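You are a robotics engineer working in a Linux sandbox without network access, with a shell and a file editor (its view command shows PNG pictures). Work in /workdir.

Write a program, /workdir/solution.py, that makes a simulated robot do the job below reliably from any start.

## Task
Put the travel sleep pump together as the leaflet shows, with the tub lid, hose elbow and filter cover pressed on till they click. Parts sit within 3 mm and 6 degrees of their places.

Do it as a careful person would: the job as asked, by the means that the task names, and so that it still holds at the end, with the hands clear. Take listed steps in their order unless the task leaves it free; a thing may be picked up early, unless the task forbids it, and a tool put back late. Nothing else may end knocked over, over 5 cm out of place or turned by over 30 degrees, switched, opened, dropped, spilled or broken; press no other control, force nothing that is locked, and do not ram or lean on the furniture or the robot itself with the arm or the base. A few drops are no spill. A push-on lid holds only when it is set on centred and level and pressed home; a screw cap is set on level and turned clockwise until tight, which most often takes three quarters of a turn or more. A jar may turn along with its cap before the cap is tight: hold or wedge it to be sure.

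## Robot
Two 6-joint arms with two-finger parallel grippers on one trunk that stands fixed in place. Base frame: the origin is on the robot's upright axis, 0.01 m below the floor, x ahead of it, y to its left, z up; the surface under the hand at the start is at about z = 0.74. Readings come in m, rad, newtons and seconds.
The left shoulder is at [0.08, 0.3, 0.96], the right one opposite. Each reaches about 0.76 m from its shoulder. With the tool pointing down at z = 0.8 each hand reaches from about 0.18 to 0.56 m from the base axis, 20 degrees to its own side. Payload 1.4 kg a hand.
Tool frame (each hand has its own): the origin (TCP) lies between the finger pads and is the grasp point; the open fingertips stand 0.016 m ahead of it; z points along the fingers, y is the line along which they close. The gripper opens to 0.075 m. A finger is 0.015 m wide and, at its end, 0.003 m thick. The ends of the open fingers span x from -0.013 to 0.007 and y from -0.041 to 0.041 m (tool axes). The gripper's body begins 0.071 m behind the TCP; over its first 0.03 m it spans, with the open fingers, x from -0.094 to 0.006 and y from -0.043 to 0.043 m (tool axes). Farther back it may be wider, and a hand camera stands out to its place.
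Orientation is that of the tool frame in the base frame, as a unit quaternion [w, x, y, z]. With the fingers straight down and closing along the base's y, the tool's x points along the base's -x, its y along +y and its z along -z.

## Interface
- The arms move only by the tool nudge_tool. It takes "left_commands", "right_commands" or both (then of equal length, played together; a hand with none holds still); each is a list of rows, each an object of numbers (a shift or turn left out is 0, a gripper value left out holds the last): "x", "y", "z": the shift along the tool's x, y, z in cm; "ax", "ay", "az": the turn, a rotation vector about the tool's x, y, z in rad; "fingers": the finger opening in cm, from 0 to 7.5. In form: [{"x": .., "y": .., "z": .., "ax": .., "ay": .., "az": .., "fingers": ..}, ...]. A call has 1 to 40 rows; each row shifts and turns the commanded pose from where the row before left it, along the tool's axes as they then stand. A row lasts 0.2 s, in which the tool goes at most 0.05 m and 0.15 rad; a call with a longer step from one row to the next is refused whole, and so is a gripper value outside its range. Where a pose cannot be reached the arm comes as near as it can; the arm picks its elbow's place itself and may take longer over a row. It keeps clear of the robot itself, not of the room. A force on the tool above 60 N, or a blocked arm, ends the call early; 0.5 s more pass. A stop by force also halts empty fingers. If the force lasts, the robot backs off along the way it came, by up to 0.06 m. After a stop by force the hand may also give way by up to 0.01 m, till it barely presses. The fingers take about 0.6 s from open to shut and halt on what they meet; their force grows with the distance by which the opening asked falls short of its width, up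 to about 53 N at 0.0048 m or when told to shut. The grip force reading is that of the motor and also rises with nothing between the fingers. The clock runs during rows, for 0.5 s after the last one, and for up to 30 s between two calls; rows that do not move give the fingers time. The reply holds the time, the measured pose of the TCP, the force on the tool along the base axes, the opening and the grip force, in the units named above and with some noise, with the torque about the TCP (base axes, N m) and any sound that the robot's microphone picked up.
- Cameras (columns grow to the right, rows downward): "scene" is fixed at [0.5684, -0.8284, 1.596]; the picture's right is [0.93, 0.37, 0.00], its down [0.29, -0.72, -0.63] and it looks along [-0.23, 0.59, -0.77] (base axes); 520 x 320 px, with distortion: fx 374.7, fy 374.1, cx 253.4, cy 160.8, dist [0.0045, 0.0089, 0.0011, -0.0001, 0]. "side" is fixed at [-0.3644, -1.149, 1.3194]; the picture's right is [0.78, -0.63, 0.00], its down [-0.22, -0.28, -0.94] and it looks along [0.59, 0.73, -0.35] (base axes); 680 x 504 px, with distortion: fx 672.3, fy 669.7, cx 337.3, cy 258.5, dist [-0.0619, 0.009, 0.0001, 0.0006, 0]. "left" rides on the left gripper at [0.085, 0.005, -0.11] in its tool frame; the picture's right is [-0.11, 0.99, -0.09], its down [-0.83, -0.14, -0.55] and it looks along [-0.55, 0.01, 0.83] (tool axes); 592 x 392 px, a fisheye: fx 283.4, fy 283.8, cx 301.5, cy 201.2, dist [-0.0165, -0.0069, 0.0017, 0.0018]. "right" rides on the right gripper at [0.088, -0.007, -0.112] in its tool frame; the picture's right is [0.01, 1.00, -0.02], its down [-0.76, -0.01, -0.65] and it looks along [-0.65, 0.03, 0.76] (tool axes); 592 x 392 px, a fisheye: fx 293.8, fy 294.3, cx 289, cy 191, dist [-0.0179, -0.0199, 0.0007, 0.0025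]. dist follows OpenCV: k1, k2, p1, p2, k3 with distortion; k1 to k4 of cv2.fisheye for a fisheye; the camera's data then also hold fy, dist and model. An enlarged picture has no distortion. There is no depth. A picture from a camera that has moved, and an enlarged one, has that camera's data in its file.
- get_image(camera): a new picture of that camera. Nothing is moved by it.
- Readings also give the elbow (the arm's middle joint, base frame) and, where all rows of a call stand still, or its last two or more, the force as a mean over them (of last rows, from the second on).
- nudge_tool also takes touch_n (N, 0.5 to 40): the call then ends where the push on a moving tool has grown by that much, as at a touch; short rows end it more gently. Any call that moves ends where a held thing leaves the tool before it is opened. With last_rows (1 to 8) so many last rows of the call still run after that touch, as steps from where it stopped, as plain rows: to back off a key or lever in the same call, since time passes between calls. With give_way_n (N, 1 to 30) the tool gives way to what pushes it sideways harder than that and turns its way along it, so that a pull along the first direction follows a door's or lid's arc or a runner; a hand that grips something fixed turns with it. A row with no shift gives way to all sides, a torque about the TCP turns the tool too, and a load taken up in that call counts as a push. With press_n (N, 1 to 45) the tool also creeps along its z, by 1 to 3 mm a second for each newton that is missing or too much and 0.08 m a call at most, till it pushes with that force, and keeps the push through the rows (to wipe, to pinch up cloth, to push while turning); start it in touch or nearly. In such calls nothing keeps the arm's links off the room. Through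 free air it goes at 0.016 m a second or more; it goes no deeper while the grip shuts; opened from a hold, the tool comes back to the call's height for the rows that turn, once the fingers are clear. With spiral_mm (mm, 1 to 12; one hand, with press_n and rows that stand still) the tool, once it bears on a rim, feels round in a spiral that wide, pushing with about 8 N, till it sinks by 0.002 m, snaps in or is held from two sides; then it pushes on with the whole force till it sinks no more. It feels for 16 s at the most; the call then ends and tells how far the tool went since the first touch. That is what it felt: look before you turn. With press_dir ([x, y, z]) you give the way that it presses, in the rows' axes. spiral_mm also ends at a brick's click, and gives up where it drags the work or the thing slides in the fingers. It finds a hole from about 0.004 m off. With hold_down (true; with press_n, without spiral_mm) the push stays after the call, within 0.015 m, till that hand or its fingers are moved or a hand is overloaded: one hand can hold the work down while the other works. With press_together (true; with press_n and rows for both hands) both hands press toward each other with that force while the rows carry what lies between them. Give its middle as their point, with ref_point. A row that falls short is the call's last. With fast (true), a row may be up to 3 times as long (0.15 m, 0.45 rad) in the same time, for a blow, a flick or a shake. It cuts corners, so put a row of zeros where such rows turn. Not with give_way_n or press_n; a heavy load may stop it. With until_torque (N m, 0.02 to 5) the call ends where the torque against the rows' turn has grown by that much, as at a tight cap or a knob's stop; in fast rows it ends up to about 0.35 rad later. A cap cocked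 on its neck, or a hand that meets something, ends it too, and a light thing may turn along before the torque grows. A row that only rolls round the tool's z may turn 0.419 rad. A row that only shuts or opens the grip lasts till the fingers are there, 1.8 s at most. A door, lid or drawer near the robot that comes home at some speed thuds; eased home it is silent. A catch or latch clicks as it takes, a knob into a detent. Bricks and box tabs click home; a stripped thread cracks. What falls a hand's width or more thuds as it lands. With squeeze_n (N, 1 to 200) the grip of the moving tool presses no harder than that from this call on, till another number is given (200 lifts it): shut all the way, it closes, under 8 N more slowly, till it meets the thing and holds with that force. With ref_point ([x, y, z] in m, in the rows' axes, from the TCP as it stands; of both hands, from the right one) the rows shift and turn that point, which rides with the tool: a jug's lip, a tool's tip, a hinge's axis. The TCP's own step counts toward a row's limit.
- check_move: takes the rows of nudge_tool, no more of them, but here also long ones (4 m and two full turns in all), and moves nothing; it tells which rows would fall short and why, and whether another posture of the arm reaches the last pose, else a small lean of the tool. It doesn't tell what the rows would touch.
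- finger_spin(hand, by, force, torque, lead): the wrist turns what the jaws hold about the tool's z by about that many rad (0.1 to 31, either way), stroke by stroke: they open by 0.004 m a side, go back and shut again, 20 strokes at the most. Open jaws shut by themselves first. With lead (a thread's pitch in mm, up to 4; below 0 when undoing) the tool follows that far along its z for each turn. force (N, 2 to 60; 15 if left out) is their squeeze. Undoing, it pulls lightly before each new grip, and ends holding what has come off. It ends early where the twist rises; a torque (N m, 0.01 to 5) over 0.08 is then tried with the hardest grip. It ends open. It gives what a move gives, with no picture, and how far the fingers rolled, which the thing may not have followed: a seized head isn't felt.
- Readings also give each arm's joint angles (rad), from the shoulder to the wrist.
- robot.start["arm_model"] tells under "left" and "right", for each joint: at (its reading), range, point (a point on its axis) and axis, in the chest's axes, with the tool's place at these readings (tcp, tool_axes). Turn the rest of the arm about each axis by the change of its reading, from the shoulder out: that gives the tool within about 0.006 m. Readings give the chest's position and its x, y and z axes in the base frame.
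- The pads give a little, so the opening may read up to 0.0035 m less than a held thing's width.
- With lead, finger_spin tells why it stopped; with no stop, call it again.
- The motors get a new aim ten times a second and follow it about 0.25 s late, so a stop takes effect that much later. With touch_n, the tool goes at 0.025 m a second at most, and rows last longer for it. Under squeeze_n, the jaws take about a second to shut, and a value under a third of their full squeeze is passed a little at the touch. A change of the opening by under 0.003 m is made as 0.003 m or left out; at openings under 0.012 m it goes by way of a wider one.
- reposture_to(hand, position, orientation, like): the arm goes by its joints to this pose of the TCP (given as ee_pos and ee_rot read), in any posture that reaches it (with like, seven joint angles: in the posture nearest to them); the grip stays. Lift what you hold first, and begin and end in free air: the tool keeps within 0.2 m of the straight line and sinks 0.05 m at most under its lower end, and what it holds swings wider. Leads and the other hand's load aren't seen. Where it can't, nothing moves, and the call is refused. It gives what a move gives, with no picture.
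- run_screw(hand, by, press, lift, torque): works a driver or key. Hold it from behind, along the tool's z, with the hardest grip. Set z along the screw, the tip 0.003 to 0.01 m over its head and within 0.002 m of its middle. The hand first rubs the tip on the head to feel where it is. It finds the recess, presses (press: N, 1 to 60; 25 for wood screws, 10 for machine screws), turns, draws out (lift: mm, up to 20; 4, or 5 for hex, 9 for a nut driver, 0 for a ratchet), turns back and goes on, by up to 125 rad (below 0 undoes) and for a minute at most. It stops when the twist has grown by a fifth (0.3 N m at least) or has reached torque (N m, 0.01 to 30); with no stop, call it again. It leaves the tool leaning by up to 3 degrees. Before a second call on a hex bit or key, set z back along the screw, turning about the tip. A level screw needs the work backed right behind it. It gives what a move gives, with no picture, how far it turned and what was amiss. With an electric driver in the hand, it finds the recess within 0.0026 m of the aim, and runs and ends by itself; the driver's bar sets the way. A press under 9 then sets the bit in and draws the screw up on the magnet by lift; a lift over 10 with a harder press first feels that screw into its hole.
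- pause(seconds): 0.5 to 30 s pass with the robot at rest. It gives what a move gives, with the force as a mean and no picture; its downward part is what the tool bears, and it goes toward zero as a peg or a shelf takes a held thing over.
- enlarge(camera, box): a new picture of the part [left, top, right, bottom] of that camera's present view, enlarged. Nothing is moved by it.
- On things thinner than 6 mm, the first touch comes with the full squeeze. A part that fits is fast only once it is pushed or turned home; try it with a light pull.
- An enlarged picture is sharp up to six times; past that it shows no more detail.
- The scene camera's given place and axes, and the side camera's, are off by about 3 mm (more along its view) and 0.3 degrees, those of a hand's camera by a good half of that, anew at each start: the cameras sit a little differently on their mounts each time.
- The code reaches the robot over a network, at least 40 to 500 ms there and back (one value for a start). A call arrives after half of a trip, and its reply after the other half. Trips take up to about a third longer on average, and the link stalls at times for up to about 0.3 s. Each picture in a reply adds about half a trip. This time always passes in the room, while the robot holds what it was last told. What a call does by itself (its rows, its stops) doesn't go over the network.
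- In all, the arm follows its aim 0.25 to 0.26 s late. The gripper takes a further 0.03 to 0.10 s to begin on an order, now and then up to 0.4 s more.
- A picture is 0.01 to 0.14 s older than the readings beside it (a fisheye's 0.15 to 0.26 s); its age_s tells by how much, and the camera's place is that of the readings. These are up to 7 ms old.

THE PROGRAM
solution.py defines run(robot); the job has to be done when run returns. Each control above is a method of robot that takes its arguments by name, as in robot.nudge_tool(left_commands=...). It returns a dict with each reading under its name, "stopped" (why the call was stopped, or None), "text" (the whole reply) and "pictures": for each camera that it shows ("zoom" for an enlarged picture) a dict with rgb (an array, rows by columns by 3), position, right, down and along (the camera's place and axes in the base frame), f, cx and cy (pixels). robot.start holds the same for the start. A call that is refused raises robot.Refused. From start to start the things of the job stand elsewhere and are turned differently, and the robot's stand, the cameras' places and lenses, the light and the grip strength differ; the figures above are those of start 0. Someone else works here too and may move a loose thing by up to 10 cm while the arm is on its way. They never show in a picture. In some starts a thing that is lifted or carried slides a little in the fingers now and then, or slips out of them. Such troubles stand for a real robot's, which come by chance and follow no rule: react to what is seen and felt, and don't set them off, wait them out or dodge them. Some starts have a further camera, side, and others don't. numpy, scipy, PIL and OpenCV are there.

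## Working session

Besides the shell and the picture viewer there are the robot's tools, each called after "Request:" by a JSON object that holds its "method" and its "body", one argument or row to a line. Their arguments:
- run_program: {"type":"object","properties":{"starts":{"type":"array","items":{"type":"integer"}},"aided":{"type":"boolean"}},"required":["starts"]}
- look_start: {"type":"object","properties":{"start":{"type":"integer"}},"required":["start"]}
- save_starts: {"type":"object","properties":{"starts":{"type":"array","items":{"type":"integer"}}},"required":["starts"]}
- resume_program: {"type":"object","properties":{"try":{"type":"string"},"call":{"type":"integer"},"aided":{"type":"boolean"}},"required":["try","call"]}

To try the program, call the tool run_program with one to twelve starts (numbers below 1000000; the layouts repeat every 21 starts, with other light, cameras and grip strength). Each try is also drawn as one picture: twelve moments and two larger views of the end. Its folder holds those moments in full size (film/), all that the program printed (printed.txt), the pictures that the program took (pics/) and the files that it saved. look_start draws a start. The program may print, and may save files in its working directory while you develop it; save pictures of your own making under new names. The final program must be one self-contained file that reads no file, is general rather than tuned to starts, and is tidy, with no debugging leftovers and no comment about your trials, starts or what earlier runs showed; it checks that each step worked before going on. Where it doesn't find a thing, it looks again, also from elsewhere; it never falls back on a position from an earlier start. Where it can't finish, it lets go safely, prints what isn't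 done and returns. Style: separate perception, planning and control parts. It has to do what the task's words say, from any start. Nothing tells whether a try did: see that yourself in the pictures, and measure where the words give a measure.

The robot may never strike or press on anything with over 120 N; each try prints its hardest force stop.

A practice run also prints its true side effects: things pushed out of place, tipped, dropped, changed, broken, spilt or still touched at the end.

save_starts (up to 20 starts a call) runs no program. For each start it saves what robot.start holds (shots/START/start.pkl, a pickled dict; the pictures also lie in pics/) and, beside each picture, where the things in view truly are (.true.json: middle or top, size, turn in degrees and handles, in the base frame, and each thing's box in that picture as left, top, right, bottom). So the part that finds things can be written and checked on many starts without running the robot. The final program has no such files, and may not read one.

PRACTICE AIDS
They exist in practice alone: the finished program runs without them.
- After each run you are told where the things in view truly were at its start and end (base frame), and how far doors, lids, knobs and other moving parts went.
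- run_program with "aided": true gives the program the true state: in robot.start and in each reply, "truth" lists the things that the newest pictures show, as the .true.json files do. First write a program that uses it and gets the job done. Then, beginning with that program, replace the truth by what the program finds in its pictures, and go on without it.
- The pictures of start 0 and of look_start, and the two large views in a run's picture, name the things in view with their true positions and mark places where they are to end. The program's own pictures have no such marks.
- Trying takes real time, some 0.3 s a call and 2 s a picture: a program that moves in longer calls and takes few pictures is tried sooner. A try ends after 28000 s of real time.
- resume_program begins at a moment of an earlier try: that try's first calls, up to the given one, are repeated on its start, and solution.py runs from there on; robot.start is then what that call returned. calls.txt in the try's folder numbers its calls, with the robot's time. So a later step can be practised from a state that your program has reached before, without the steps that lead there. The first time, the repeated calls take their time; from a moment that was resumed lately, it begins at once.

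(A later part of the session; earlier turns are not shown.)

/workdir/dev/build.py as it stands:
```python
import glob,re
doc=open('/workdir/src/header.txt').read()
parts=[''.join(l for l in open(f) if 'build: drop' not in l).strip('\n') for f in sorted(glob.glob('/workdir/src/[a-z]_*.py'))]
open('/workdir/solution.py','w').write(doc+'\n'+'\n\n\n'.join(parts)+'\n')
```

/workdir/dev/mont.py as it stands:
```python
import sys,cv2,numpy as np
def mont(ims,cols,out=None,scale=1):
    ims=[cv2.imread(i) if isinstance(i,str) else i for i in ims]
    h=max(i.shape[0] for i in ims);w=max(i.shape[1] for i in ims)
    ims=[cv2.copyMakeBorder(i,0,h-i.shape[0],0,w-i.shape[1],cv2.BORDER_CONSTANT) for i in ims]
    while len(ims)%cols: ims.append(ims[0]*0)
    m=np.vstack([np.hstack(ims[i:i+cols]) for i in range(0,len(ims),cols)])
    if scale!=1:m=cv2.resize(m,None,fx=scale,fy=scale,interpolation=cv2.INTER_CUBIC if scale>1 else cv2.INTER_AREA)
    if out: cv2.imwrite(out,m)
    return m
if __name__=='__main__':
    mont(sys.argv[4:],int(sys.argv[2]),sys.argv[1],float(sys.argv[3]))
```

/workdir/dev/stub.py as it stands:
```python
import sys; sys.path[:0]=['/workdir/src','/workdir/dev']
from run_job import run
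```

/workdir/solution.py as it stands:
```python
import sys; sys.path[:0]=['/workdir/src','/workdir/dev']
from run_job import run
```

Request:
{"method": "run_program", "body": {
  "starts": [42,43,44,45]
}}

```text
start 42: the program ran to its end; ended at 1434 s after 940 calls; force stops 0; side effects: none; picture: runs/023_start42/film.png
truly, at the start (base frame, m): travel sleep pump middle [0.428, -0.25, 0.788], turned -9.0 degrees; water tub middle [0.469, -0.509, 0.779], turned -32.0 degrees; baffle middle [0.397, -0.495, 0.774], turned 50.0 degrees; tub seal middle [0.3, -0.438, 0.759], turned -58.0 degrees; pleated filter middle [0.411, -0.012, 0.763], turned -159.0 degrees; coarse filter middle [0.42, -0.068, 0.763], turned 100.0 degrees; tub lid middle [0.353, -0.581, 0.776], turned -97.0 degrees; hose elbow middle [0.449, 0.039, 0.761], turned -45.0 degrees; filter cover middle [0.581, 0.037, 0.766], turned -10.0 degrees; parts board middle [0.325, -0.503, 0.751], turned -129.0 degrees
truly, at the end (base frame, m): travel sleep pump middle [0.428, -0.25, 0.788], turned -9.0 degrees; water tub middle [0.495, -0.26, 0.787], turned -9.0 degrees; baffle middle [0.496, -0.261, 0.787], turned -9.0 degrees; tub seal middle [0.495, -0.26, 0.819], turned 171.0 degrees; pleated filter middle [0.386, -0.218, 0.84], turned 171.0 degrees; coarse filter middle [0.387, -0.205, 0.844], turned 171.0 degrees; tub lid middle [0.495, -0.26, 0.835], turned 171.0 degrees; hose elbow middle [0.497, -0.25, 0.86], turned -9.0 degrees; filter cover middle [0.581, 0.037, 0.766], turned -10.0 degrees; parts board middle [0.325, -0.503, 0.751], turned -129.0 degrees
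Stopped, since the coarse filter lies otherwise than was planned for. Not done: coarse filter, filter cover.
push baff False; ! [220] the tub seal is not where it was; elbox3; elbox2; ! [685] the coarse filter does not go into its guides; push coar False; push coar False; push coar False; push coar False; ! [812] the coarse filter lies otherwise than was planned for; coarx2; ! [833] the fingers did not close squarely on the coarse filter; ! [843] the coarse filter lies otherwise than was planned for; push coar False; push coar False; push coar False; push coar False
cpu 293 mem 379 calls 940

start 43: the program ran to its end; ended at 902 s after 690 calls; force stops 0; side effects: none; picture: runs/023_start43/film.png
truly, at the start (base frame, m): travel sleep pump middle [0.516, -0.035, 0.767], turned -77.0 degrees; water tub middle [0.459, -0.399, 0.758], turned -2.0 degrees; baffle middle [0.56, -0.216, 0.754], turned -65.0 degrees; tub seal middle [0.457, -0.24, 0.741], turned -75.0 degrees; pleated filter middle [0.494, 0.268, 0.744], turned -120.0 degrees; coarse filter middle [0.475, 0.202, 0.744], turned -78.0 degrees; tub lid middle [0.599, -0.299, 0.756], turned -75.0 degrees; hose elbow middle [0.546, 0.21, 0.741], turned 89.0 degrees; filter cover middle [0.464, 0.292, 0.744], turned 158.0 degrees; parts board middle [0.528, -0.27, 0.732], turned -75.0 degrees; parts board middle [0.604, 0.273, 0.73], turned -101.0 degrees
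truly, at the end (base frame, m): travel sleep pump middle [0.516, -0.035, 0.767], turned -77.0 degrees; water tub middle [0.531, -0.098, 0.766], turned 103.0 degrees; baffle middle [0.531, -0.098, 0.766], turned 103.0 degrees; tub seal middle [0.531, -0.098, 0.797], turned -76.0 degrees; pleated filter middle [0.529, 0.014, 0.817], turned -77.0 degrees; coarse filter middle [0.542, 0.016, 0.817], turned -77.0 degrees; tub lid middle [0.531, -0.098, 0.812], turned -77.0 degrees; hose elbow middle [0.541, -0.096, 0.836], turned -76.0 degrees; filter cover middle [0.536, 0.015, 0.819], turned 104.0 degrees; parts board middle [0.528, -0.27, 0.732], turned -75.0 degrees; parts board middle [0.604, 0.273, 0.73], turned -101.0 degrees
The pump is put together.
push seal False; push seal False; ! [276] the tub lid lies otherwise than was planned for; ! [284] the tub lid lies otherwise than was planned for; elbox2; push coar False
cpu 142 mem 376 calls 690

start 44: the program ran to its end; ended at 1708 s after 1311 calls; force stops 0; side effects: none; picture: runs/023_start44/film.png
truly, at the start (base frame, m): travel sleep pump middle [0.431, 0.038, 0.781], turned 163.0 degrees; water tub middle [0.418, -0.364, 0.773], turned 92.0 degrees; baffle middle [0.601, -0.248, 0.768], turned -30.0 degrees; tub seal middle [0.48, -0.215, 0.755], turned -81.0 degrees; pleated filter middle [0.449, 0.235, 0.758], turned -123.0 degrees; coarse filter middle [0.615, 0.285, 0.758], turned 160.0 degrees; tub lid middle [0.588, -0.316, 0.77], turned -74.0 degrees; hose elbow middle [0.458, 0.359, 0.756], turned 88.0 degrees; filter cover middle [0.586, 0.362, 0.76], turned 110.0 degrees; parts board middle [0.537, 0.294, 0.744], turned -85.0 degrees; parts board middle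 [0.547, -0.281, 0.746], turned -92.0 degrees
truly, at the end (base frame, m): travel sleep pump middle [0.412, -0.001, 0.781], turned 157.0 degrees; water tub middle [0.353, 0.024, 0.78], turned 157.0 degrees; baffle middle [0.352, 0.024, 0.78], turned -23.0 degrees; tub seal middle [0.352, 0.024, 0.81], turned -23.0 degrees; pleated filter middle [0.444, -0.039, 0.83], turned 157.0 degrees; coarse filter middle [0.437, -0.053, 0.837], turned -23.0 degrees; tub lid middle [0.353, 0.024, 0.826], turned -23.0 degrees; hose elbow middle [0.349, 0.015, 0.849], turned 158.0 degrees; filter cover middle [0.586, 0.362, 0.76], turned 110.0 degrees; parts board middle [0.537, 0.294, 0.744], turned -85.0 degrees; parts board middle [0.547, -0.281, 0.746], turned -92.0 degrees
Stopped, since stopped in row 8 (right hand): the held thing left the tool; the commanded pose is now the measured one. Not done: coarse filter, filter cover.
! [122] the baffle lies otherwise than was planned for; push baff False; push baff False; push baff False; push baff False; ! [320] no way is free for the left arm; push seal False; push seal False; push seal False; elbox2; ! [836] the coarse filter does not go into its guides; ! [921] the coarse filter does not go into its guides; push coar False; push coar False; push coar False; push coar False; ! [1110] the pump is not where it was; push coar False; push coar False; push coar False; push coar False
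cpu 219 mem 375 calls 1311

start 45: the program ran to its end; ended at 1128 s after 765 calls; force stops 0; side effects: none; picture: runs/023_start45/film.png
truly, at the start (base frame, m): travel sleep pump middle [0.429, -0.042, 0.768], turned 176.0 degrees; water tub middle [0.408, 0.198, 0.759], turned 93.0 degrees; baffle middle [0.595, 0.247, 0.754], turned -8.0 degrees; tub seal middle [0.509, 0.292, 0.741], turned 68.0 degrees; pleated filter middle [0.502, -0.341, 0.744], turned -13.0 degrees; coarse filter middle [0.604, -0.253, 0.744], turned 94.0 degrees; tub lid middle [0.587, 0.155, 0.756], turned 70.0 degrees; hose elbow middle [0.651, -0.368, 0.741], turned -30.0 degrees; filter cover middle [0.49, -0.237, 0.746], turned -101.0 degrees; parts board middle [0.546, 0.229, 0.731], turned -108.0 degrees; parts board middle [0.593, -0.279, 0.729], turned -87.0 degrees
truly, at the end (base frame, m): travel sleep pump middle [0.429, -0.042, 0.768], turned 176.0 degrees; water tub middle [0.363, -0.038, 0.767], turned -4.0 degrees; baffle middle [0.363, -0.038, 0.766], turned -4.0 degrees; tub seal middle [0.363, -0.038, 0.798], turned -4.0 degrees; pleated filter middle [0.473, -0.069, 0.819], turned -3.0 degrees; coarse filter middle [0.473, -0.082, 0.82], turned 176.0 degrees; tub lid middle [0.363, -0.038, 0.814], turned -4.0 degrees; hose elbow middle [0.363, -0.048, 0.839], turned 178.0 degrees; filter cover middle [0.473, -0.077, 0.821], turned 176.0 degrees; parts board middle [0.546, 0.229, 0.731], turned -108.0 degrees; parts board middle [0.593, -0.279, 0.729], turned -87.0 degrees
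The pump is put together.
push seal False; push seal False; ! [299] the tub seal is not where it was; ! [315] the tub lid lies otherwise than was planned for; ! [321] the tub lid lies otherwise than was planned for; elbox2; ! [439] the fingers did not get to the hose elbow; elbox2; ! [463] the fingers did not get to the hose elbow; elbox2; ! [513] no way is free for the left arm; ! [515] no way is free for the left arm; ! [517] no way is free for the left arm
cpu 235 mem 373 calls 765
```

```bash
cd /workdir; for s in 42 43 44 45; do echo "--- $s"; grep -E "^##" runs/023_start$s/trace.txt | grep -v "^## !" | cut -c4-110; done
```

```text
--- 42
route tub R60(16,16)2.2 short 0.0 tcp [ 0.   2.7 56.1]
misfit [-0.5 -0.6 0.0|-0.1 0.2 -0.1]
HOME water tub
route baff R4(20,21)1.7 short 0.0 tcp [-1.9  0.  41. ]
misfit [-0.6 0.7 2.2|1.1 0.5 -0.0]
push baff False
misfit [-0.6 1.0 1.7|0.8 0.3 -0.0]
HOME baffle
route seal R7(4,0)3.4 short 3.0 tcp [-26.5  -4.1  20.9]
route seal R7(-2,-6)3.4 short 3.0 tcp [-26.5   2.5  20.8]
misfit [-0.3 -0.7 1.6|-1.5 -0.2 0.2]
HOME tub seal
route lid R60(-1,-1)2.5 short 0.0 tcp [-0.  -5.5 25.6]
misfit [-0.8 0.3 2.5|0.7 -0.0 0.1]
misfit [-0.7 0.1 1.6|0.4 -0.1 0.1]
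HOME tub lid
route elbo L49(-6,-5)4.0+L49(44,-46)5.0+R28(-8,-8)1.8 short 0.0 tcp [ 8.9 10.6 38.4]
route elbo L49(48,-42)4.8+R28(-5,-5)1.8 short 0.0 tcp [ 6.9 10.6 42.1]
route elbo R28(-12,-12)1.8 short 0.0 tcp [-0.  -1.5 34.9]
misfit [-0.8 0.6 2.3|-0.0 0.1 -0.6]
misfit [-0.8 0.7 1.8|-0.1 0.1 -0.6]
HOME hose elbow
route plea R6(10,9)2.0 short 0.0 tcp [-3.2  0.  33. ]
misfit [-0.6 0.1 0.3|0.4 0.2 0.4]
HOME pleated filter
route coar R46(3,2)2.2 short 0.0 tcp [-0.  -1.2 32.2]
route coar R46(2,2)0.6 short 0.0 tcp [-0.3 -2.  33.5]
misfit [0.6 0.2 8.3|-0.4 0.0 0.4]
push coar False
misfit [0.4 0.3 8.1|-0.3 0.8 0.3]
push coar False
misfit [0.3 0.3 8.0|-0.4 1.0 0.3]
push coar False
misfit [0.3 0.3 8.0|-0.5 1.1 0.3]
push coar False
misfit [0.5 0.4 7.8|-0.6 1.3 0.6]
route coar R46(4,3)2.2 short 0.0 tcp [-0.  -1.4 32.6]
misfit [0.1 15.7 1.8|-2.5 0.6 -0.0]
route coar R46(-60,32)7.4+L46(-32,58)3.0 short 0.0 tcp [ 0.  15.4 36.8]
misfit [0.8 17.9 3.4|-4.1 1.0 -0.4]
route coar R46(-24,-20)4.4 short 0.0 tcp [ 0.   7.4 41.2]
misfit [0.0 0.2 5.7|-2.9 5.6 -0.1]
push coar False
misfit [-0.2 0.2 5.7|-3.0 6.0 -0.0]
push coar False
misfit [-0.2 0.2 5.7|-2.9 6.2 0.0]
push coar False
misfit [-0.2 0.2 5.7|-2.9 6.2 0.0]
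push coar False
misfit [-0.3 0.2 5.5|-3.1 6.5 0.0]
route coar R46(-7,-4)2.3 short 0.0 tcp [-0.  -3.8 33.7]
--- 43
route tub R3(4,10)2.1 short 0.0 tcp [-27.2  19.9  50.3]
misfit [0.1 -0.3 0.1|-0.1 -0.0 -0.1]
HOME water tub
route baff R3(12,12)1.9 short 0.0 tcp [ 6.3  0.  40.5]
misfit [1.3 0.2 1.3|-0.5 -0.3 -0.4]
HOME baffle
route seal R7(7,7)3.5 short 1.5 tcp [25.2 17.8 22.1]
misfit [0.3 -0.5 2.3|-0.0 0.0 0.3]
push seal False
misfit [0.2 -0.4 2.2|0.1 -0.7 0.2]
push seal False
misfit [0.1 -0.4 1.5|0.0 -0.3 0.2]
HOME tub seal
route lid R57(14,14)2.6 short 0.0 tcp [ 0.   2.2 25.5]
route lid R57(19,18)2.6 short 0.0 tcp [ 0.   3.1 24.7]
route lid R57(25,25)2.6 short 0.0 tcp [ 0.   4.6 24.5]
misfit [0.2 -0.5 1.8|-0.2 -0.0 0.3]
misfit [0.2 -0.3 1.3|-0.1 0.0 0.3]
HOME tub lid
route elbo L47(52,-39)5.2+R27(17,17)1.8 short 0.0 tcp [ 6.  10.2 38.1]
route elbo R27(15,15)1.7 short 0.0 tcp [-0.8 -3.  34.1]
misfit [-0.5 0.2 2.2|0.0 -0.0 0.2]
misfit [-0.5 -0.1 1.9|0.1 -0.0 0.4]
HOME hose elbow
route plea L44(26,26)3.1 short 0.0 tcp [-0.   2.7 31.7]
misfit [0.4 -0.2 0.6|-0.4 0.0 -0.2]
HOME pleated filter
route coar L44(32,31)2.8 short 6.0 tcp [-0.   0.2 27. ]
misfit [-0.3 -0.2 5.1|-0.2 0.5 -0.2]
push coar False
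misfit [0.1 -0.2 2.0|-0.2 0.5 -0.2]
HOME coarse filter
route cove L58(35,32)2.2 short 0.0 tcp [ 0.   2.6 26.1]
misfit [0.0 -0.1 1.6|-0.2 0.2 0.3]
misfit [-0.1 0.0 1.1|-0.2 0.2 0.3]
HOME filter cover
--- 44
route tub R57(15,15)2.0 short 0.0 tcp [ 0.   4.3 57.7]
misfit [-0.1 0.3 -0.2|-0.1 0.1 0.2]
HOME water tub
route baff R3(21,20)1.7 short 0.0 tcp [ 2.6  0.  43.3]
route baff R3(18,18)1.8 short 0.0 tcp [ 2.4  0.  42.4]
misfit [1.1 -4.0 1.3|-5.3 -0.2 0.0]
push baff False
misfit [-0.1 -3.9 0.5|-4.9 -0.1 -0.2]
push baff False
misfit [-0.2 -3.6 0.4|-4.6 0.0 -0.1]
push baff False
misfit [-0.2 -3.5 0.4|-4.5 0.1 -0.1]
push baff False
misfit [-0.0 -3.4 0.3|-4.3 0.0 -0.0]
route baff L3(19,19)1.7 short 0.0 tcp [ 2.6  0.  45.2]
route baff L4(18,20)0.5 short 0.0 tcp [ 2.5 -0.1 47. ]
misfit [-0.7 3.1 0.1|2.9 0.2 -0.2]
HOME baffle
route seal R7(7,7)3.4 short 3.0 tcp [25.2 -6.7 21.8]
misfit [0.4 0.8 2.7|0.3 0.1 -0.0]
push seal False
misfit [0.5 0.7 2.1|0.2 -0.9 -0.1]
push seal False
misfit [0.4 0.7 1.9|0.2 -0.4 -0.1]
push seal False
misfit [0.3 0.6 1.6|0.2 0.2 -0.1]
HOME tub seal
route lid R57(20,20)2.6 short 0.0 tcp [ 0.   2.6 25.1]
misfit [-0.5 -0.3 1.6|-0.1 -0.2 -0.1]
misfit [-0.4 -0.0 1.2|-0.0 -0.2 -0.1]
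HOME tub lid
route elbo L47(49,-40)5.1+L27(-1,-1)1.6 short 0.0 tcp [ 7.9 10.1 42.8]
route elbo L27(2,1)1.6 short 0.0 tcp [ 0.1  0.3 34.1]
misfit [-0.4 -0.3 2.0|-0.2 0.1 0.1]
misfit [-0.3 -0.2 1.6|-0.2 0.0 0.1]
HOME hose elbow
route plea L6(13,13)2.1 short 0.0 tcp [ 0.4  0.  33.2]
misfit [-0.5 -0.4 0.1|-0.3 0.0 0.1]
HOME pleated filter
route coar L43(34,35)3.2 short 3.0 tcp [-0.   1.6 29.2]
route coar L44(35,35)1.4 short 6.0 tcp [-0.1  2.4 30.2]
route coar L44(35,35)1.4 short 6.0 tcp [-0.2  2.  29.9]
misfit [-0.5 -0.3 9.3|0.0 -0.4 -0.3]
push coar False
misfit [-0.6 -0.7 9.5|-0.4 -0.3 -0.3]
push coar False
misfit [-0.5 -0.7 9.5|-0.4 -0.2 -0.3]
push coar False
misfit [-0.5 -0.6 8.8|-0.1 0.1 0.0]
push coar False
misfit [-0.5 -0.7 8.8|-0.1 0.0 0.0]
route coar R43(22,23)2.4 short 3.0 tcp [-0.  -8.6 29.8]
route coar R43(27,26)0.7 short 3.0 tcp [ -0.2 -10.   30.7]
misfit [-0.1 0.2 8.7|0.3 -0.2 -0.4]
push coar False
misfit [-0.2 0.3 8.5|1.3 -0.7 -0.2]
push coar False
misfit [-0.2 0.1 8.3|2.1 -1.3 -0.3]
push coar False
misfit [-0.3 0.1 8.1|2.1 -1.3 -0.4]
push coar False
misfit [-0.5 -0.1 8.2|2.2 -1.2 -0.4]
route coar R44(25,22)2.5 short 0.0 tcp [-0.  -7.5 32.5]
--- 45
route tub L59(15,14)1.9 short 0.0 tcp [-0.   1.9 53.1]
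misfit [-0.4 0.5 0.2|0.1 0.1 0.2]
HOME water tub
route baff L4(20,20)1.7 short 0.0 tcp [ 3.9  0.  43.6]
misfit [-0.3 1.5 -0.2|1.3 -1.0 0.4]
HOME baffle
route seal L7(9,9)3.4 short 3.0 tcp [-25.9 -14.9  21.9]
misfit [-0.3 -0.2 3.1|-0.0 0.4 -0.0]
push seal False
misfit [-0.3 -0.0 3.0|0.0 0.1 -0.1]
push seal False
misfit [-0.3 -0.2 1.7|0.1 -2.9 0.0]
HOME tub seal
route lid L59(16,16)2.6 short 0.0 tcp [ 0.   1.7 25.8]
route lid L59(20,20)2.6 short 0.0 tcp [ 0.   9.2 27. ]
route lid L59(19,19)2.7 short 0.0 tcp [-0.  -4.1 26.8]
misfit [0.6 -0.6 1.9|-0.0 -0.8 -0.1]
misfit [0.5 -0.6 1.3|0.0 -0.5 0.0]
HOME tub lid
route elbo R22(34,34)5.0+L48(-27,63)4.4 short 0.0 tcp [ 8.8 21.2 31.6]
route elbo R22(31,31)5.6+L48(-28,62)4.5 short 0.0 tcp [ 7.4 23.3 31.6]
route elbo R22(31,31)5.3+L48(-29,61)4.4 short 0.0 tcp [ 9.1 21.1 31.6]
route elbo L48(-29,61)4.6 short 0.0 tcp [10.  10.5 40.6]
route elbo L48(-26,63)4.6 short 0.0 tcp [ 8.7 10.5 39.3]
route elbo L48(-29,61)4.6 short 0.0 tcp [ 8.7 10.5 37.1]
route elbo L48(-28,61)4.6 short 0.0 tcp [ 8.4 10.5 36.7]
misfit [-0.6 0.5 2.3|-0.1 0.3 1.9]
HOME hose elbow
route plea R6(11,11)1.9 short 0.0 tcp [ 3.   0.  33.6]
misfit [0.4 0.5 0.0|0.6 0.0 0.2]
HOME pleated filter
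route coar R45(23,23)2.4 short 0.0 tcp [ 0.   7.7 32. ]
misfit [-0.4 -0.0 1.1|-0.0 0.3 -0.2]
HOME coarse filter
route cove R37(15,15)1.7 short 0.0 tcp [-2.4  0.  23.7]
misfit [0.0 0.2 1.3|-0.1 -0.0 0.1]
misfit [-0.1 0.0 0.8|-0.1 -0.0 0.0]
HOME filter cover
```

View /workdir/runs/023_start42/film.png

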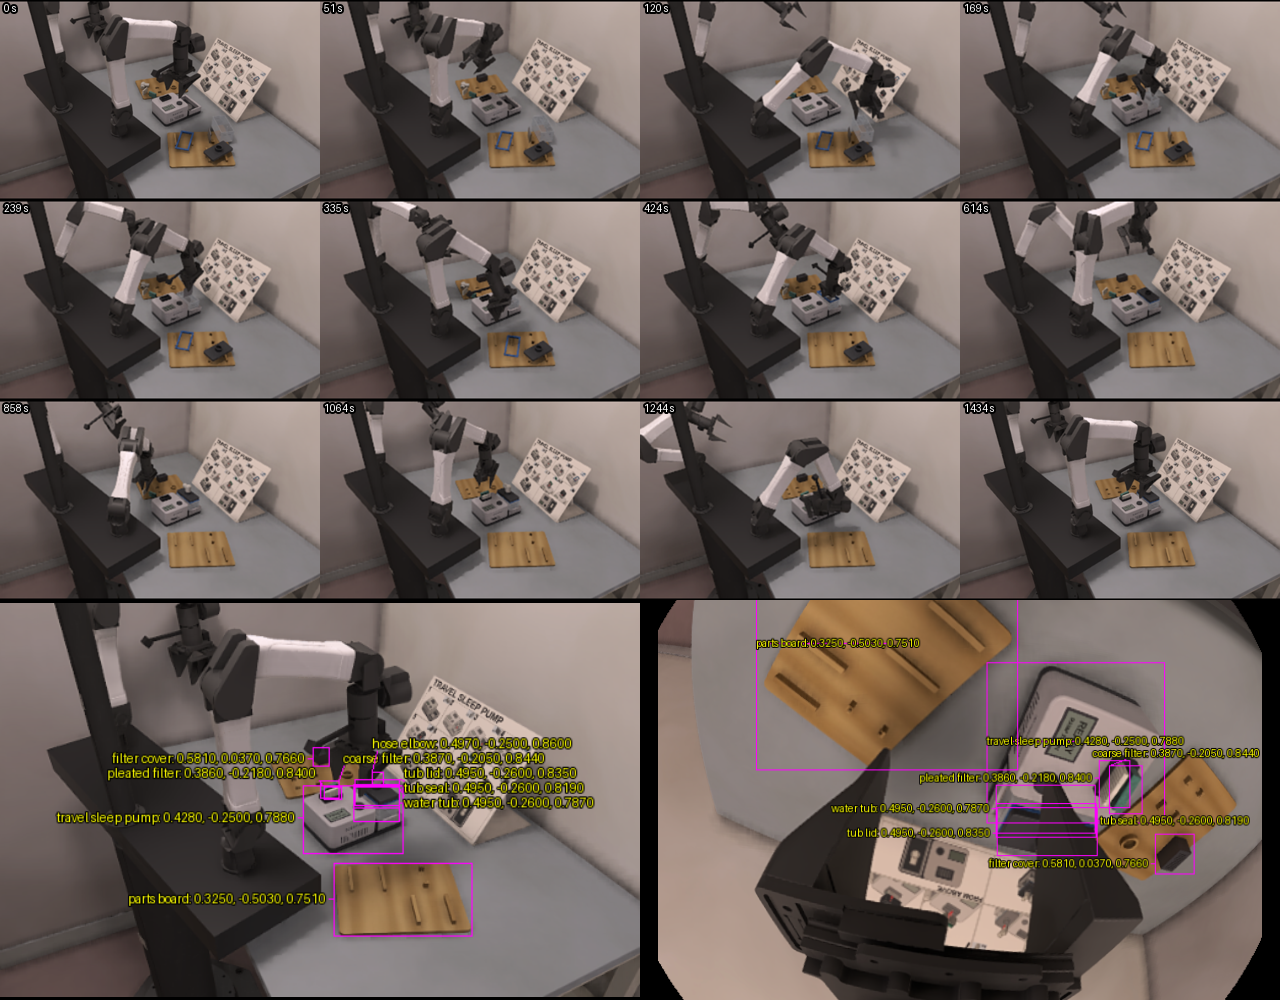

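```bash
cd /workdir && awk '/== step coarse/{f=1} f' runs/023_start42/trace.txt | cut -c1-130 | sed -n '22,135p'
```

```text
t934 r set_fingers<pick z42.1 e(1 -0 1) F(0 -2 3) o44.5 
t936 r rise<pick z85.5 e(1 1 -1) F(5 3 -0) o44.5 
  fit190 right coarse filter sup 0.90 shown 0.97 [0.1 0.3 0.2|-0.1 -0.7 -0.2] 
  fit191 scene coarse filter sup 0.86 shown 0.89 [0.2 -0.2 -0.5|0.2 -0.1 0.0] 
t942 r travel<place z152.4 e(-0 -0 2) F(-1 1 1) o44.5 seat[1.0 0.9 34.0|0.2 -0.1 -0.3]
  fit192 left pump sup 0.73 shown 0.52 [0.8 0.4 -0.1|-0.0 0.2 0.1] 
  fit193 scene pump sup 0.77 shown 0.59 [-0.6 -0.2 0.1|0.1 -0.1 -0.2] 
  fit194 right coarse filter sup 0.94 shown 0.97 [-0.0 0.0 -0.1|-0.2 -0.2 -0.1] 
  fit195 left coarse filter sup 0.78 shown 0.24 [0.1 0.3 -0.4|0.1 0.3 0.2] 
  fit196 scene coarse filter sup 0.87 shown 0.88 [-0.5 1.1 0.9|0.5 0.1 -0.0] 
t946 r settle<place z137.3 e(-0 -1 1) F(0 0 2) o44.5 seat[0.4 0.8 18.8|-0.1 -0.2 -0.3]
t947 r settle<place z136.7 e(-0 -0 1) F(-0 0 1) o44.5 seat[0.3 0.4 18.2|-0.1 -0.2 -0.2]
  fit197 left pump sup 0.74 shown 0.51 [0.0 -0.0 -0.1|-0.0 0.1 -0.0] 
  fit198 scene pump sup 0.79 shown 0.55 [0.1 0.0 -0.1|0.0 -0.1 -0.1] 
  fit199 right coarse filter sup 0.90 shown 0.80 [0.0 -0.1 0.1|-0.2 -0.1 0.0] 
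  fit200 scene coarse filter sup 0.79 shown 0.63 [-0.2 0.3 0.1|-0.1 0.2 0.0] 
t950 r settle<place z135.5 e(-1 -1 2) F(0 0 2) o44.5 seat[0.6 1.0 16.9|0.1 -0.2 -0.2]
t951 r settle<place z133.8 e(-0 -1 1) F(1 -0 1) o44.5 seat[0.3 1.0 15.3|0.2 -0.3 -0.2]
t952 r settle<place z133.7 e(-0 -1 0) F(0 0 0) o44.5 seat[0.3 1.0 15.2|0.2 -0.3 -0.2]
t953 r settle<place z133.7 e(-0 -1 0) F(-0 1 1) o44.5 seat[0.3 1.0 15.2|0.2 -0.3 -0.2]
t954 r settle<place z133.8 e(-0 -1 0) F(-2 -0 0) o44.5 seat[0.3 0.9 15.3|0.2 -0.3 -0.1]
t955 r lower<place z132.5 e(-1 -1 2) F(-1 0 1) o44.5 seat[0.8 1.1 13.9|0.2 -0.3 -0.1]
t957 r lower<place z129.2 e(-1 -1 2) F(-0 0 1) o44.5 seat[0.5 0.9 10.7|0.3 -0.2 -0.1]
t958 r lower<place z128.3 e(-0 0 4) F(2 0 8) o44.5 seat[0.5 0.1 9.7|0.3 -0.2 0.0]
t959 r lower<place z127.5 e(-1 -1 6) F(3 2 15) o44.5 seat[0.4 1.1 8.9|0.3 0.2 -0.2]
t961 r place<_carry z133.3 e(-0 0 -3) F(1 1 -2) o44.5 seat[0.2 -0.1 14.7|-0.0 0.1 -0.1]
t962 r settle<place z133.8 e(-0 -0 -2) F(-0 0 -2) o44.5 seat[0.1 0.4 15.2|0.1 0.1 -0.2]
t964 r settle<place z134.2 e(-0 -0 -2) F(1 0 -2) o44.5 seat[-0.0 0.5 15.6|0.1 0.1 -0.2]
  fit201 left pump sup 0.73 shown 0.50 [0.1 -0.0 -0.1|-0.0 0.1 0.0] 
  fit202 scene pump sup 0.78 shown 0.57 [-0.0 -0.0 -0.0|0.0 -0.1 -0.1] 
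  fit203 right coarse filter sup 0.91 shown 0.79 [-0.0 -0.1 0.2|-0.0 -0.2 -0.1] 
  fit204 scene coarse filter sup 0.80 shown 0.63 [-0.3 0.2 -0.4|0.0 0.2 -0.1] 
t966 r settle<place z133.8 e(-0 -1 0) F(2 1 1) o44.5 seat[0.2 0.6 15.2|0.1 0.1 -0.3]
t967 r settle<place z133.1 e(-1 -1 -0) F(2 1 -0) o44.5 seat[0.8 1.0 14.5|0.0 0.0 -0.3]
t968 r settle<place z133.2 e(-1 -1 -0) F(0 1 -1) o44.5 seat[0.8 0.7 14.6|0.0 0.0 -0.3]
t970 r settle<place z133.2 e(-1 -1 -0) F(-0 1 -1) o44.5 seat[0.8 0.7 14.6|0.0 0.0 -0.3]
t971 r settle<place z133.2 e(-1 -1 -0) F(0 0 0) o44.5 seat[0.8 0.7 14.6|0.0 0.0 -0.3]
t972 r lower<place z131.3 e(-1 -1 1) F(1 0 2) o44.5 seat[0.4 1.0 12.7|0.0 0.0 -0.3]
t973 r lower<place z128.3 e(-1 -1 1) F(1 1 2) o44.5 seat[0.8 1.0 9.7|0.1 0.1 -0.3]
t975 r lower<place z127.5 e(-1 -1 3) F(3 2 12) o44.5 seat[0.9 1.0 8.9|0.0 0.0 -0.3]
t976 r lower<place z127.2 e(-1 -1 6) F(4 3 16) o44.5 seat[1.0 1.5 8.6|0.1 0.1 -0.3]
t978 r place<_carry z133.8 e(-0 0 -2) F(0 1 -3) o44.5 seat[0.5 -0.1 15.2|-0.1 0.0 -0.2]
t979 r settle<place z134.1 e(-0 0 -2) F(-0 -1 -2) o44.5 seat[0.5 -0.2 15.5|-0.1 0.0 -0.2]
t980 r settle<place z135.4 e(-0 -0 -1) F(3 2 -1) o44.5 seat[0.4 0.0 16.8|-0.1 0.2 -0.3]
  fit205 left pump sup 0.73 shown 0.51 [0.0 0.0 -0.0|-0.0 0.0 -0.0] 
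  fit206 scene pump sup 0.77 shown 0.55 [0.1 0.1 -0.1|0.0 -0.1 -0.1] 
  fit207 right coarse filter sup 0.90 shown 0.80 [0.0 -0.1 0.1|-0.0 -0.1 0.0] 
  fit208 scene coarse filter sup 0.81 shown 0.62 [0.1 -0.3 -0.2|0.2 0.2 -0.0] 
t983 r settle<place z135.0 e(-0 1 1) F(1 -0 -0) o44.5 seat[0.4 -0.8 16.4|-0.2 0.1 0.0]
t984 r settle<place z134.3 e(-1 -0 1) F(2 2 0) o44.5 seat[1.4 0.3 15.8|-0.2 -0.0 -0.1]
t985 r settle<place z134.3 e(-1 -0 1) F(3 0 2) o44.5 seat[1.4 0.3 15.8|-0.2 -0.0 -0.1]
t986 r settle<place z134.3 e(-1 -0 1) F(2 1 0) o44.5 seat[1.4 0.3 15.8|-0.2 -0.0 -0.1]
t987 r settle<place z133.9 e(-1 -0 0) F(-3 -1 0) o44.5 seat[1.1 0.5 15.3|-0.1 -0.1 -0.1]
t989 r lower<place z131.5 e(-1 0 1) F(-0 -0 1) o44.5 seat[0.6 -0.2 13.0|-0.2 -0.0 -0.1]
t990 r lower<place z128.8 e(-0 0 1) F(-2 -1 1) o44.5 seat[0.5 -0.0 10.2|-0.1 -0.1 -0.1]
t991 r lower<place z127.6 e(-0 -0 3) F(1 1 7) o44.5 seat[0.4 0.3 9.0|-0.1 -0.1 -0.1]
t993 r lower<place z126.4 e(-0 -0 5) F(2 0 9) o44.5 seat[0.3 0.3 7.9|0.0 0.1 -0.2]
t995 r place<_carry z134.3 e(1 -1 -2) F(0 1 -2) o44.5 seat[-0.7 0.5 15.8|-0.1 0.1 -0.1]
t996 r settle<place z135.3 e(0 -1 -1) F(2 1 -1) o44.5 seat[-0.5 0.3 16.7|-0.2 0.1 -0.2]
  fit209 left pump sup 0.72 shown 0.51 [0.1 0.2 0.1|0.0 0.0 -0.1] 
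  fit210 scene pump sup 0.77 shown 0.55 [0.0 0.1 -0.0|0.0 -0.1 -0.0] 
  fit211 right coarse filter sup 0.90 shown 0.80 [-0.0 -0.1 0.2|-0.1 -0.2 -0.1] 
  fit212 scene coarse filter sup 0.82 shown 0.63 [-0.4 0.6 -0.2|0.2 0.3 0.1] 
t998 r settle<place z133.6 e(-1 -1 -0) F(1 1 0) o44.5 seat[0.8 1.2 15.0|-0.1 -0.0 -0.0]
t999 r settle<place z133.5 e(-1 -0 0) F(-2 -1 0) o44.5 seat[0.8 0.3 14.9|-0.1 -0.0 -0.0]
t1000 r settle<place z133.5 e(-1 -0 -0) F(-2 -1 -0) o44.5 seat[0.8 0.3 14.9|-0.1 -0.0 -0.0]
t1002 r settle<place z133.5 e(-1 -0 0) F(2 1 -1) o44.5 seat[1.0 0.3 14.9|-0.1 -0.0 -0.0]
t1003 r settle<place z133.5 e(-1 -0 -0) F(2 0 -0) o44.5 seat[1.0 0.3 14.9|-0.1 -0.0 -0.0]
t1004 r lower<place z131.1 e(-2 -1 1) F(1 1 1) o44.5 seat[2.2 0.9 12.5|-0.1 -0.0 -0.0]
t1005 r lower<place z129.5 e(-2 -0 2) F(0 1 2) o44.5 seat[1.8 0.6 10.9|-0.1 -0.0 -0.0]
t1007 r lower<place z127.8 e(-2 -1 3) F(-3 2 7) o44.5 seat[1.3 1.1 9.2|-0.3 0.1 -0.1]
t1008 r lower<place z127.3 e(-2 -1 6) F(0 1 13) o44.5 seat[1.6 0.9 8.8|-0.0 0.1 -0.0]
t1010 r place<_carry z133.4 e(1 -0 -3) F(-0 -0 -3) o44.5 seat[-1.1 0.3 14.9|-0.2 0.0 -0.2]
## ! [685] the coarse filter does not go into its guides
t1011 r set_fingers<still_holds z133.4 e(1 -0 -3) F(0 0 -2) o44.5 seat[-1.1 0.3 14.9|-0.2 0.0 -0.2]
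t1014 r rise<back_off z166.4 e(1 1 -4) F(-0 1 -3) o44.5 seat[-1.9 -0.3 47.8|-0.2 0.1 -0.0]
== step coarse filter call 687 cpu 189
## route coar R46(2,2)0.6 short 0.0 tcp [-0.3 -2.  33.5]
t1016 r travel<place z151.4 e(0 -0 0) F(1 -0 1) o44.5 seat[-0.2 0.4 32.8|-0.2 0.1 -0.0]
  fit213 left pump sup 0.74 shown 0.52 [0.0 0.1 -0.0|0.0 0.0 -0.0] 
  fit214 scene pump sup 0.77 shown 0.57 [0.0 0.0 0.1|0.1 -0.1 -0.0] 
  fit215 right coarse filter sup 0.93 shown 0.97 [0.0 -0.1 0.1|0.0 -0.2 -0.1] 
  fit216 left coarse filter sup 0.80 shown 0.23 [0.2 -0.5 0.5|0.1 0.2 0.0] 
  fit217 scene coarse filter sup 0.85 shown 0.88 [0.1 -0.4 -0.4|0.4 0.1 -0.1] 
t1020 r settle<place z135.5 e(1 -1 -0) F(0 -0 1) o44.5 seat[-1.2 0.5 17.3|-0.4 0.0 -0.1]
t1021 r settle<place z135.1 e(-0 -1 -0) F(2 0 1) o44.5 seat[0.2 0.6 16.9|-0.3 -0.1 0.1]
  fit218 left pump sup 0.74 shown 0.50 [0.0 -0.0 -0.1|0.0 0.0 0.0] 
  fit219 scene pump sup 0.78 shown 0.55 [0.1 0.0 0.0|0.1 -0.0 -0.0] 
  fit220 right coarse filter sup 0.90 shown 0.80 [-0.0 0.1 -0.2|-0.3 -0.1 0.0] 
  fit221 left coarse filter sup 0.88 shown 0.21 [-0.0 -0.2 0.2|0.1 0.1 0.1] 
  fit222 scene coarse filter sup 0.82 shown 0.61 [0.0 -0.2 -0.2|0.0 0.1 -0.1] 
t1024 r settle<place z133.6 e(-1 -1 0) F(-1 -1 1) o44.5 seat[0.5 0.9 15.4|-0.1 -0.2 0.1]
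t1025 r settle<place z133.6 e(-1 -1 1) F(0 -0 0) o44.5 seat[0.5 0.9 15.4|-0.1 -0.2 0.1]
t1026 r settle<place z133.6 e(-1 -1 0) F(-1 -2 1) o44.5 seat[0.5 0.9 15.4|-0.1 -0.2 0.1]
t1027 r settle<place z133.6 e(-1 -1 1) F(-0 -1 1) o44.5 seat[0.5 0.9 15.4|-0.1 -0.2 0.1]
t1028 r settle<place z133.1 e(-0 -0 -0) F(-4 -2 0) o44.5 seat[0.5 0.2 14.9|-0.1 -0.2 0.1]
t1030 r lower<place z130.1 e(-1 -1 0) F(1 0 0) o44.5 seat[1.2 0.9 11.9|-0.1 -0.2 0.1]
t1031 r lower<place z128.4 e(-1 -1 1) F(2 -0 3) o44.5 seat[0.7 1.4 10.1|-0.2 -0.1 -0.0]
t1032 r lower<place z128.0 e(-1 -1 4) F(1 0 9) o44.5 seat[0.8 1.3 9.7|-0.2 -0.1 -0.0]
t1034 r lower<place z127.3 e(-1 -1 6) F(4 2 16) o44.5 seat[0.9 1.5 9.0|0.0 0.0 0.1]
t1036 r place<_carry z133.7 e(0 -1 -2) F(-1 0 -2) o44.5 seat[-0.4 0.8 15.4|0.1 0.1 0.1]
t1037 r settle<place z134.3 e(1 0 -2) F(-0 -1 -0) o44.5 seat[-1.1 -0.5 16.1|-0.1 0.2 0.1]
t1038 r settle<place z134.1 e(1 0 -1) F(-2 -1 -0) o44.5 seat[-1.1 -0.5 15.9|-0.1 0.2 0.1]
t1039 r settle<place z134.6 e(1 0 -1) F(-1 -0 -1) o44.5 seat[-1.2 -0.6 16.4|-0.1 0.2 0.1]
t1040 r settle<place z134.4 e(1 -0 -1) F(2 1 0) o44.5 seat[-1.0 0.1 16.2|-0.1 0.2 0.1]
  fit223 left pump sup 0.73 shown 0.50 [-0.0 0.1 -0.0|0.0 0.0 -0.0] 
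  fit224 scene pump sup 0.78 shown 0.55 [0.1 0.0 -0.0|0.1 -0.0 -0.0] 
  fit225 right coarse filter sup 0.90 shown 0.80 [0.0 0.1 -0.2|-0.2 -0.2 -0.1] 
  fit226 scene coarse filter sup 0.81 shown 0.63 [-0.2 0.5 0.1|-0.0 0.1 0.0] 
t1042 r settle<place z133.8 e(0 -1 0) F(1 1 1) o44.5 seat[-0.2 0.6 15.4|0.2 0.1 -0.1]
t1044 r lower<place z131.7 e(-1 -1 1) F(0 0 1) o44.5 seat[0.5 0.8 13.3|0.2 0.1 -0.1]
t1045 r lower<place z129.8 e(-0 -0 2) F(0 1 1) o44.5 seat[0.1 0.5 11.4|0.2 0.3 0.1]
t1046 r lower<place z127.9 e(-1 -1 3) F(-1 1 6) o44.5 seat[0.4 1.0 9.5|0.2 0.1 -0.1]
t1048 r lower<place z125.8 e(-1 -1 4) F(2 2 10) o44.5 seat[0.6 1.7 7.4|0.2 0.3 -0.1]
```

```bash
cd /workdir && awk '/== step coarse/{f=1} f' runs/023_start42/trace.txt | grep -vE "  fit|settle|stand_by" | cut -c1-110 | sed -n '45,90p'; echo; awk '/== step coarse/{f=1} /== step filter cover/{f=0} f' runs/023_start45/trace.txt | grep -E "lower" | cut -c1-110; echo;  awk '/== step coarse/{f=1} /== step filter cover/{f=0} f' runs/023_start43/trace.txt | grep -E "lower|push_d" | cut -c1-110; grep -E "fit.*coarse" runs/023_start42/trace.txt | tail -32 | cut -c3-30 | tr '\n' ';'
```

```text
t1050 r set_fingers<let_go z126.0 e(-0 0 0) F(2 0 1) o51.5 
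t1053 r rise<let_go z168.9 e(0 0 -2) F(-0 0 -2) o51.5 
== step coarse filter call 726 cpu 191
t1054 r set_fingers<inspect z169.9 e(1 1 -1) F(-1 -0 -2) o74.5 
## misfit [0.6 0.2 8.3|-0.4 0.0 0.4]
t1062 r set_fingers<push z170.0 e(1 0 -1) F(2 -0 0) o51.5 
t1064 r travel<push z166.4 e(-2 -1 0) F(3 2 1) o51.5 
t1069 r set_fingers<push z167.4 e(-1 -0 1) F(-0 0 0) o0.0 
t1077 r push_down<push z140.6 e(-1 0 2) F(-3 -1 1) o0.0 
t1078 r push_down<push z139.9 e(-0 0 3) F(-4 -1 7) o0.0 
t1079 r push_down<push z139.0 e(1 -0 5) F(-3 -2 10) o0.0 
t1081 r push<g z141.7 e(-1 -0 -2) F(-0 -0 -1) o0.0 
t1083 r rise<push z170.3 e(1 -1 -1) F(-0 -0 -2) o0.0 
## push coar False
== step coarse filter call 747 cpu 192
t1085 r set_fingers<inspect z170.9 e(1 0 -1) F(1 0 0) o74.9 
## misfit [0.4 0.3 8.1|-0.3 0.8 0.3]
t1093 r set_fingers<push z171.1 e(1 -1 -1) F(-0 0 -1) o49.9 
t1094 r travel<push z165.3 e(-0 -0 -1) F(4 1 1) o49.9 
t1098 r set_fingers<push z166.1 e(1 -0 -0) F(0 0 0) o0.0 
t1101 r push_down<push z140.0 e(0 1 2) F(-4 -1 3) o0.0 
t1102 r push_down<push z139.5 e(2 -0 4) F(-2 -0 8) o0.0 
t1104 r push_down<push z138.8 e(3 0 7) F(-0 0 16) o0.0 
t1106 r push<g z143.2 e(-0 0 -0) F(3 1 0) o0.0 
t1108 r rise<push z171.4 e(1 1 -2) F(2 -0 0) o0.0 
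## push coar False
== step coarse filter call 763 cpu 192
t1110 r set_fingers<inspect z172.5 e(1 1 -1) F(-2 -1 -2) o74.5 
## misfit [0.3 0.3 8.0|-0.4 1.0 0.3]
t1116 r set_fingers<push z172.4 e(1 1 -1) F(-0 0 -0) o49.5 
t1118 r travel<push z166.4 e(-1 1 0) F(1 -1 2) o49.5 
t1122 r set_fingers<push z166.2 e(0 1 -0) F(0 -0 1) o0.0 
t1126 r push_down<push z139.9 e(-0 0 2) F(3 -0 6) o0.0 
t1127 r push_down<push z139.2 e(2 1 4) F(-4 -1 9) o0.0 
t1128 r push_down<push z138.7 e(3 1 7) F(-4 -0 16) o0.0 
t1131 r push<g z142.9 e(0 0 -0) F(3 1 -0) o0.0 
t1133 r rise<push z171.8 e(0 -0 -1) F(1 0 -2) o0.0 
## push coar False
== step coarse filter call 780 cpu 192
t1134 r set_fingers<inspect z173.1 e(0 -0 0) F(-1 -0 -2) o74.9 
## misfit [0.3 0.3 8.0|-0.5 1.1 0.3]
t1142 r set_fingers<push z173.4 e(-0 -1 0) F(4 0 0) o51.5 
t1143 r travel<push z165.8 e(-2 -1 -0) F(4 2 2) o51.5 
t1147 r set_fingers<push z166.4 e(-1 -1 0) F(0 1 -1) o0.0 
t1155 r push_down<push z140.2 e(-0 -1 2) F(-2 -1 2) o0.0 
t1156 r push_down<push z139.5 e(1 1 5) F(-3 -1 8) o0.0 

t996 r lower<place z132.5 e(0 -1 1) F(-0 -0 2) o43.9 seat[-0.2 0.8 14.1|0.2 0.1 -0.1]
t997 r lower<place z129.6 e(1 -1 1) F(-3 -2 0) o43.9 seat[-0.9 1.3 11.2|0.2 0.1 -0.3]
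t998 r lower<place z127.3 e(1 -1 2) F(-2 -1 2) o43.9 seat[-0.6 0.8 8.9|0.2 0.1 -0.1]
t1000 r lower<place z123.9 e(0 -1 2) F(-2 0 1) o43.9 seat[-0.2 0.9 5.5|0.1 0.2 -0.2]
t1001 r lower<place z121.3 e(0 -1 2) F(-0 1 3) o43.9 seat[-0.2 0.8 2.9|0.0 0.1 -0.1]
t1002 r lower<place z118.6 e(0 -1 1) F(-2 -1 2) o43.9 seat[-0.4 0.7 0.2|-0.0 0.1 -0.2]

t756 l lower<place z119.9 e(-1 0 -0) F(5 -4 1) o42.7 seat[0.4 1.5 11.1|0.3 0.0 -0.2]
t757 l lower<place z118.4 e(-1 -0 1) F(3 -2 1) o42.7 seat[-0.0 0.9 9.6|0.3 0.2 -0.1]
t758 l lower<place z116.4 e(-0 -0 2) F(-6 5 2) o42.7 seat[-0.2 0.4 7.6|0.2 0.2 -0.1]
t759 l lower<place z115.2 e(-0 -0 2) F(4 -2 4) o42.7 seat[-0.2 0.2 6.4|0.1 0.2 -0.1]
t760 l lower<place z114.2 e(-0 -0 2) F(4 -4 5) o42.7 seat[-0.3 0.2 5.4|-0.0 0.3 -0.2]
t782 l push_down<push z130.7 e(3 -2 3) F(7 -4 5) o0.0 
t784 l push_down<push z128.4 e(6 -4 7) F(3 -3 6) o0.0 
t786 l push_down<push z126.0 e(9 -6 10) F(4 -2 9) o0.0 
fit246 right coarse filter s;fit247 scene coarse filter s;fit250 left coarse filter su;fit251 right coarse filter s;fit252 scene coarse filter s;fit253 right coarse filter s;fit254 scene coarse filter s;fit257 right coarse filter s;fit258 scene coarse filter s;fit259 right coarse filter s;fit260 right coarse filter s;fit262 right coarse filter s;fit263 scene coarse filter s;fit264 right coarse filter s;fit265 scene coarse filter s;fit269 left coarse filter su;fit270 right coarse filter s;fit271 scene coarse filter s;fit275 left coarse filter su;fit276 right coarse filter s;fit277 scene coarse filter s;fit280 left coarse filter su;fit281 right coarse filter s;fit282 scene coarse filter s;fit285 left coarse filter su;fit286 right coarse filter s;fit287 scene coarse filter s;fit291 left coarse filter su;fit292 right coarse filter s;fit293 scene coarse filter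 s;fit294 right coarse filter s;fit295 scene coarse filter s;
```

```bash
cd /workdir && ls runs/023_start42/pics | sed -n '225,240p' | tr '\n' ' '; python dev/mont.py view/a.jpg 3 0.7 $(for i in 250 251 253 269 270 281; do echo runs/023_start42/ov/$i.jpg; done)
```

```text
268_zoom.json 268_zoom.png 271_zoom.json 271_zoom.png 272_zoom.json 272_zoom.png 273_zoom.json 273_zoom.png 274_zoom.json 274_zoom.png 275_zoom.json 275_zoom.png 281_zoom.json 281_zoom.png 282_zoom.json 282_zoom.png 
```

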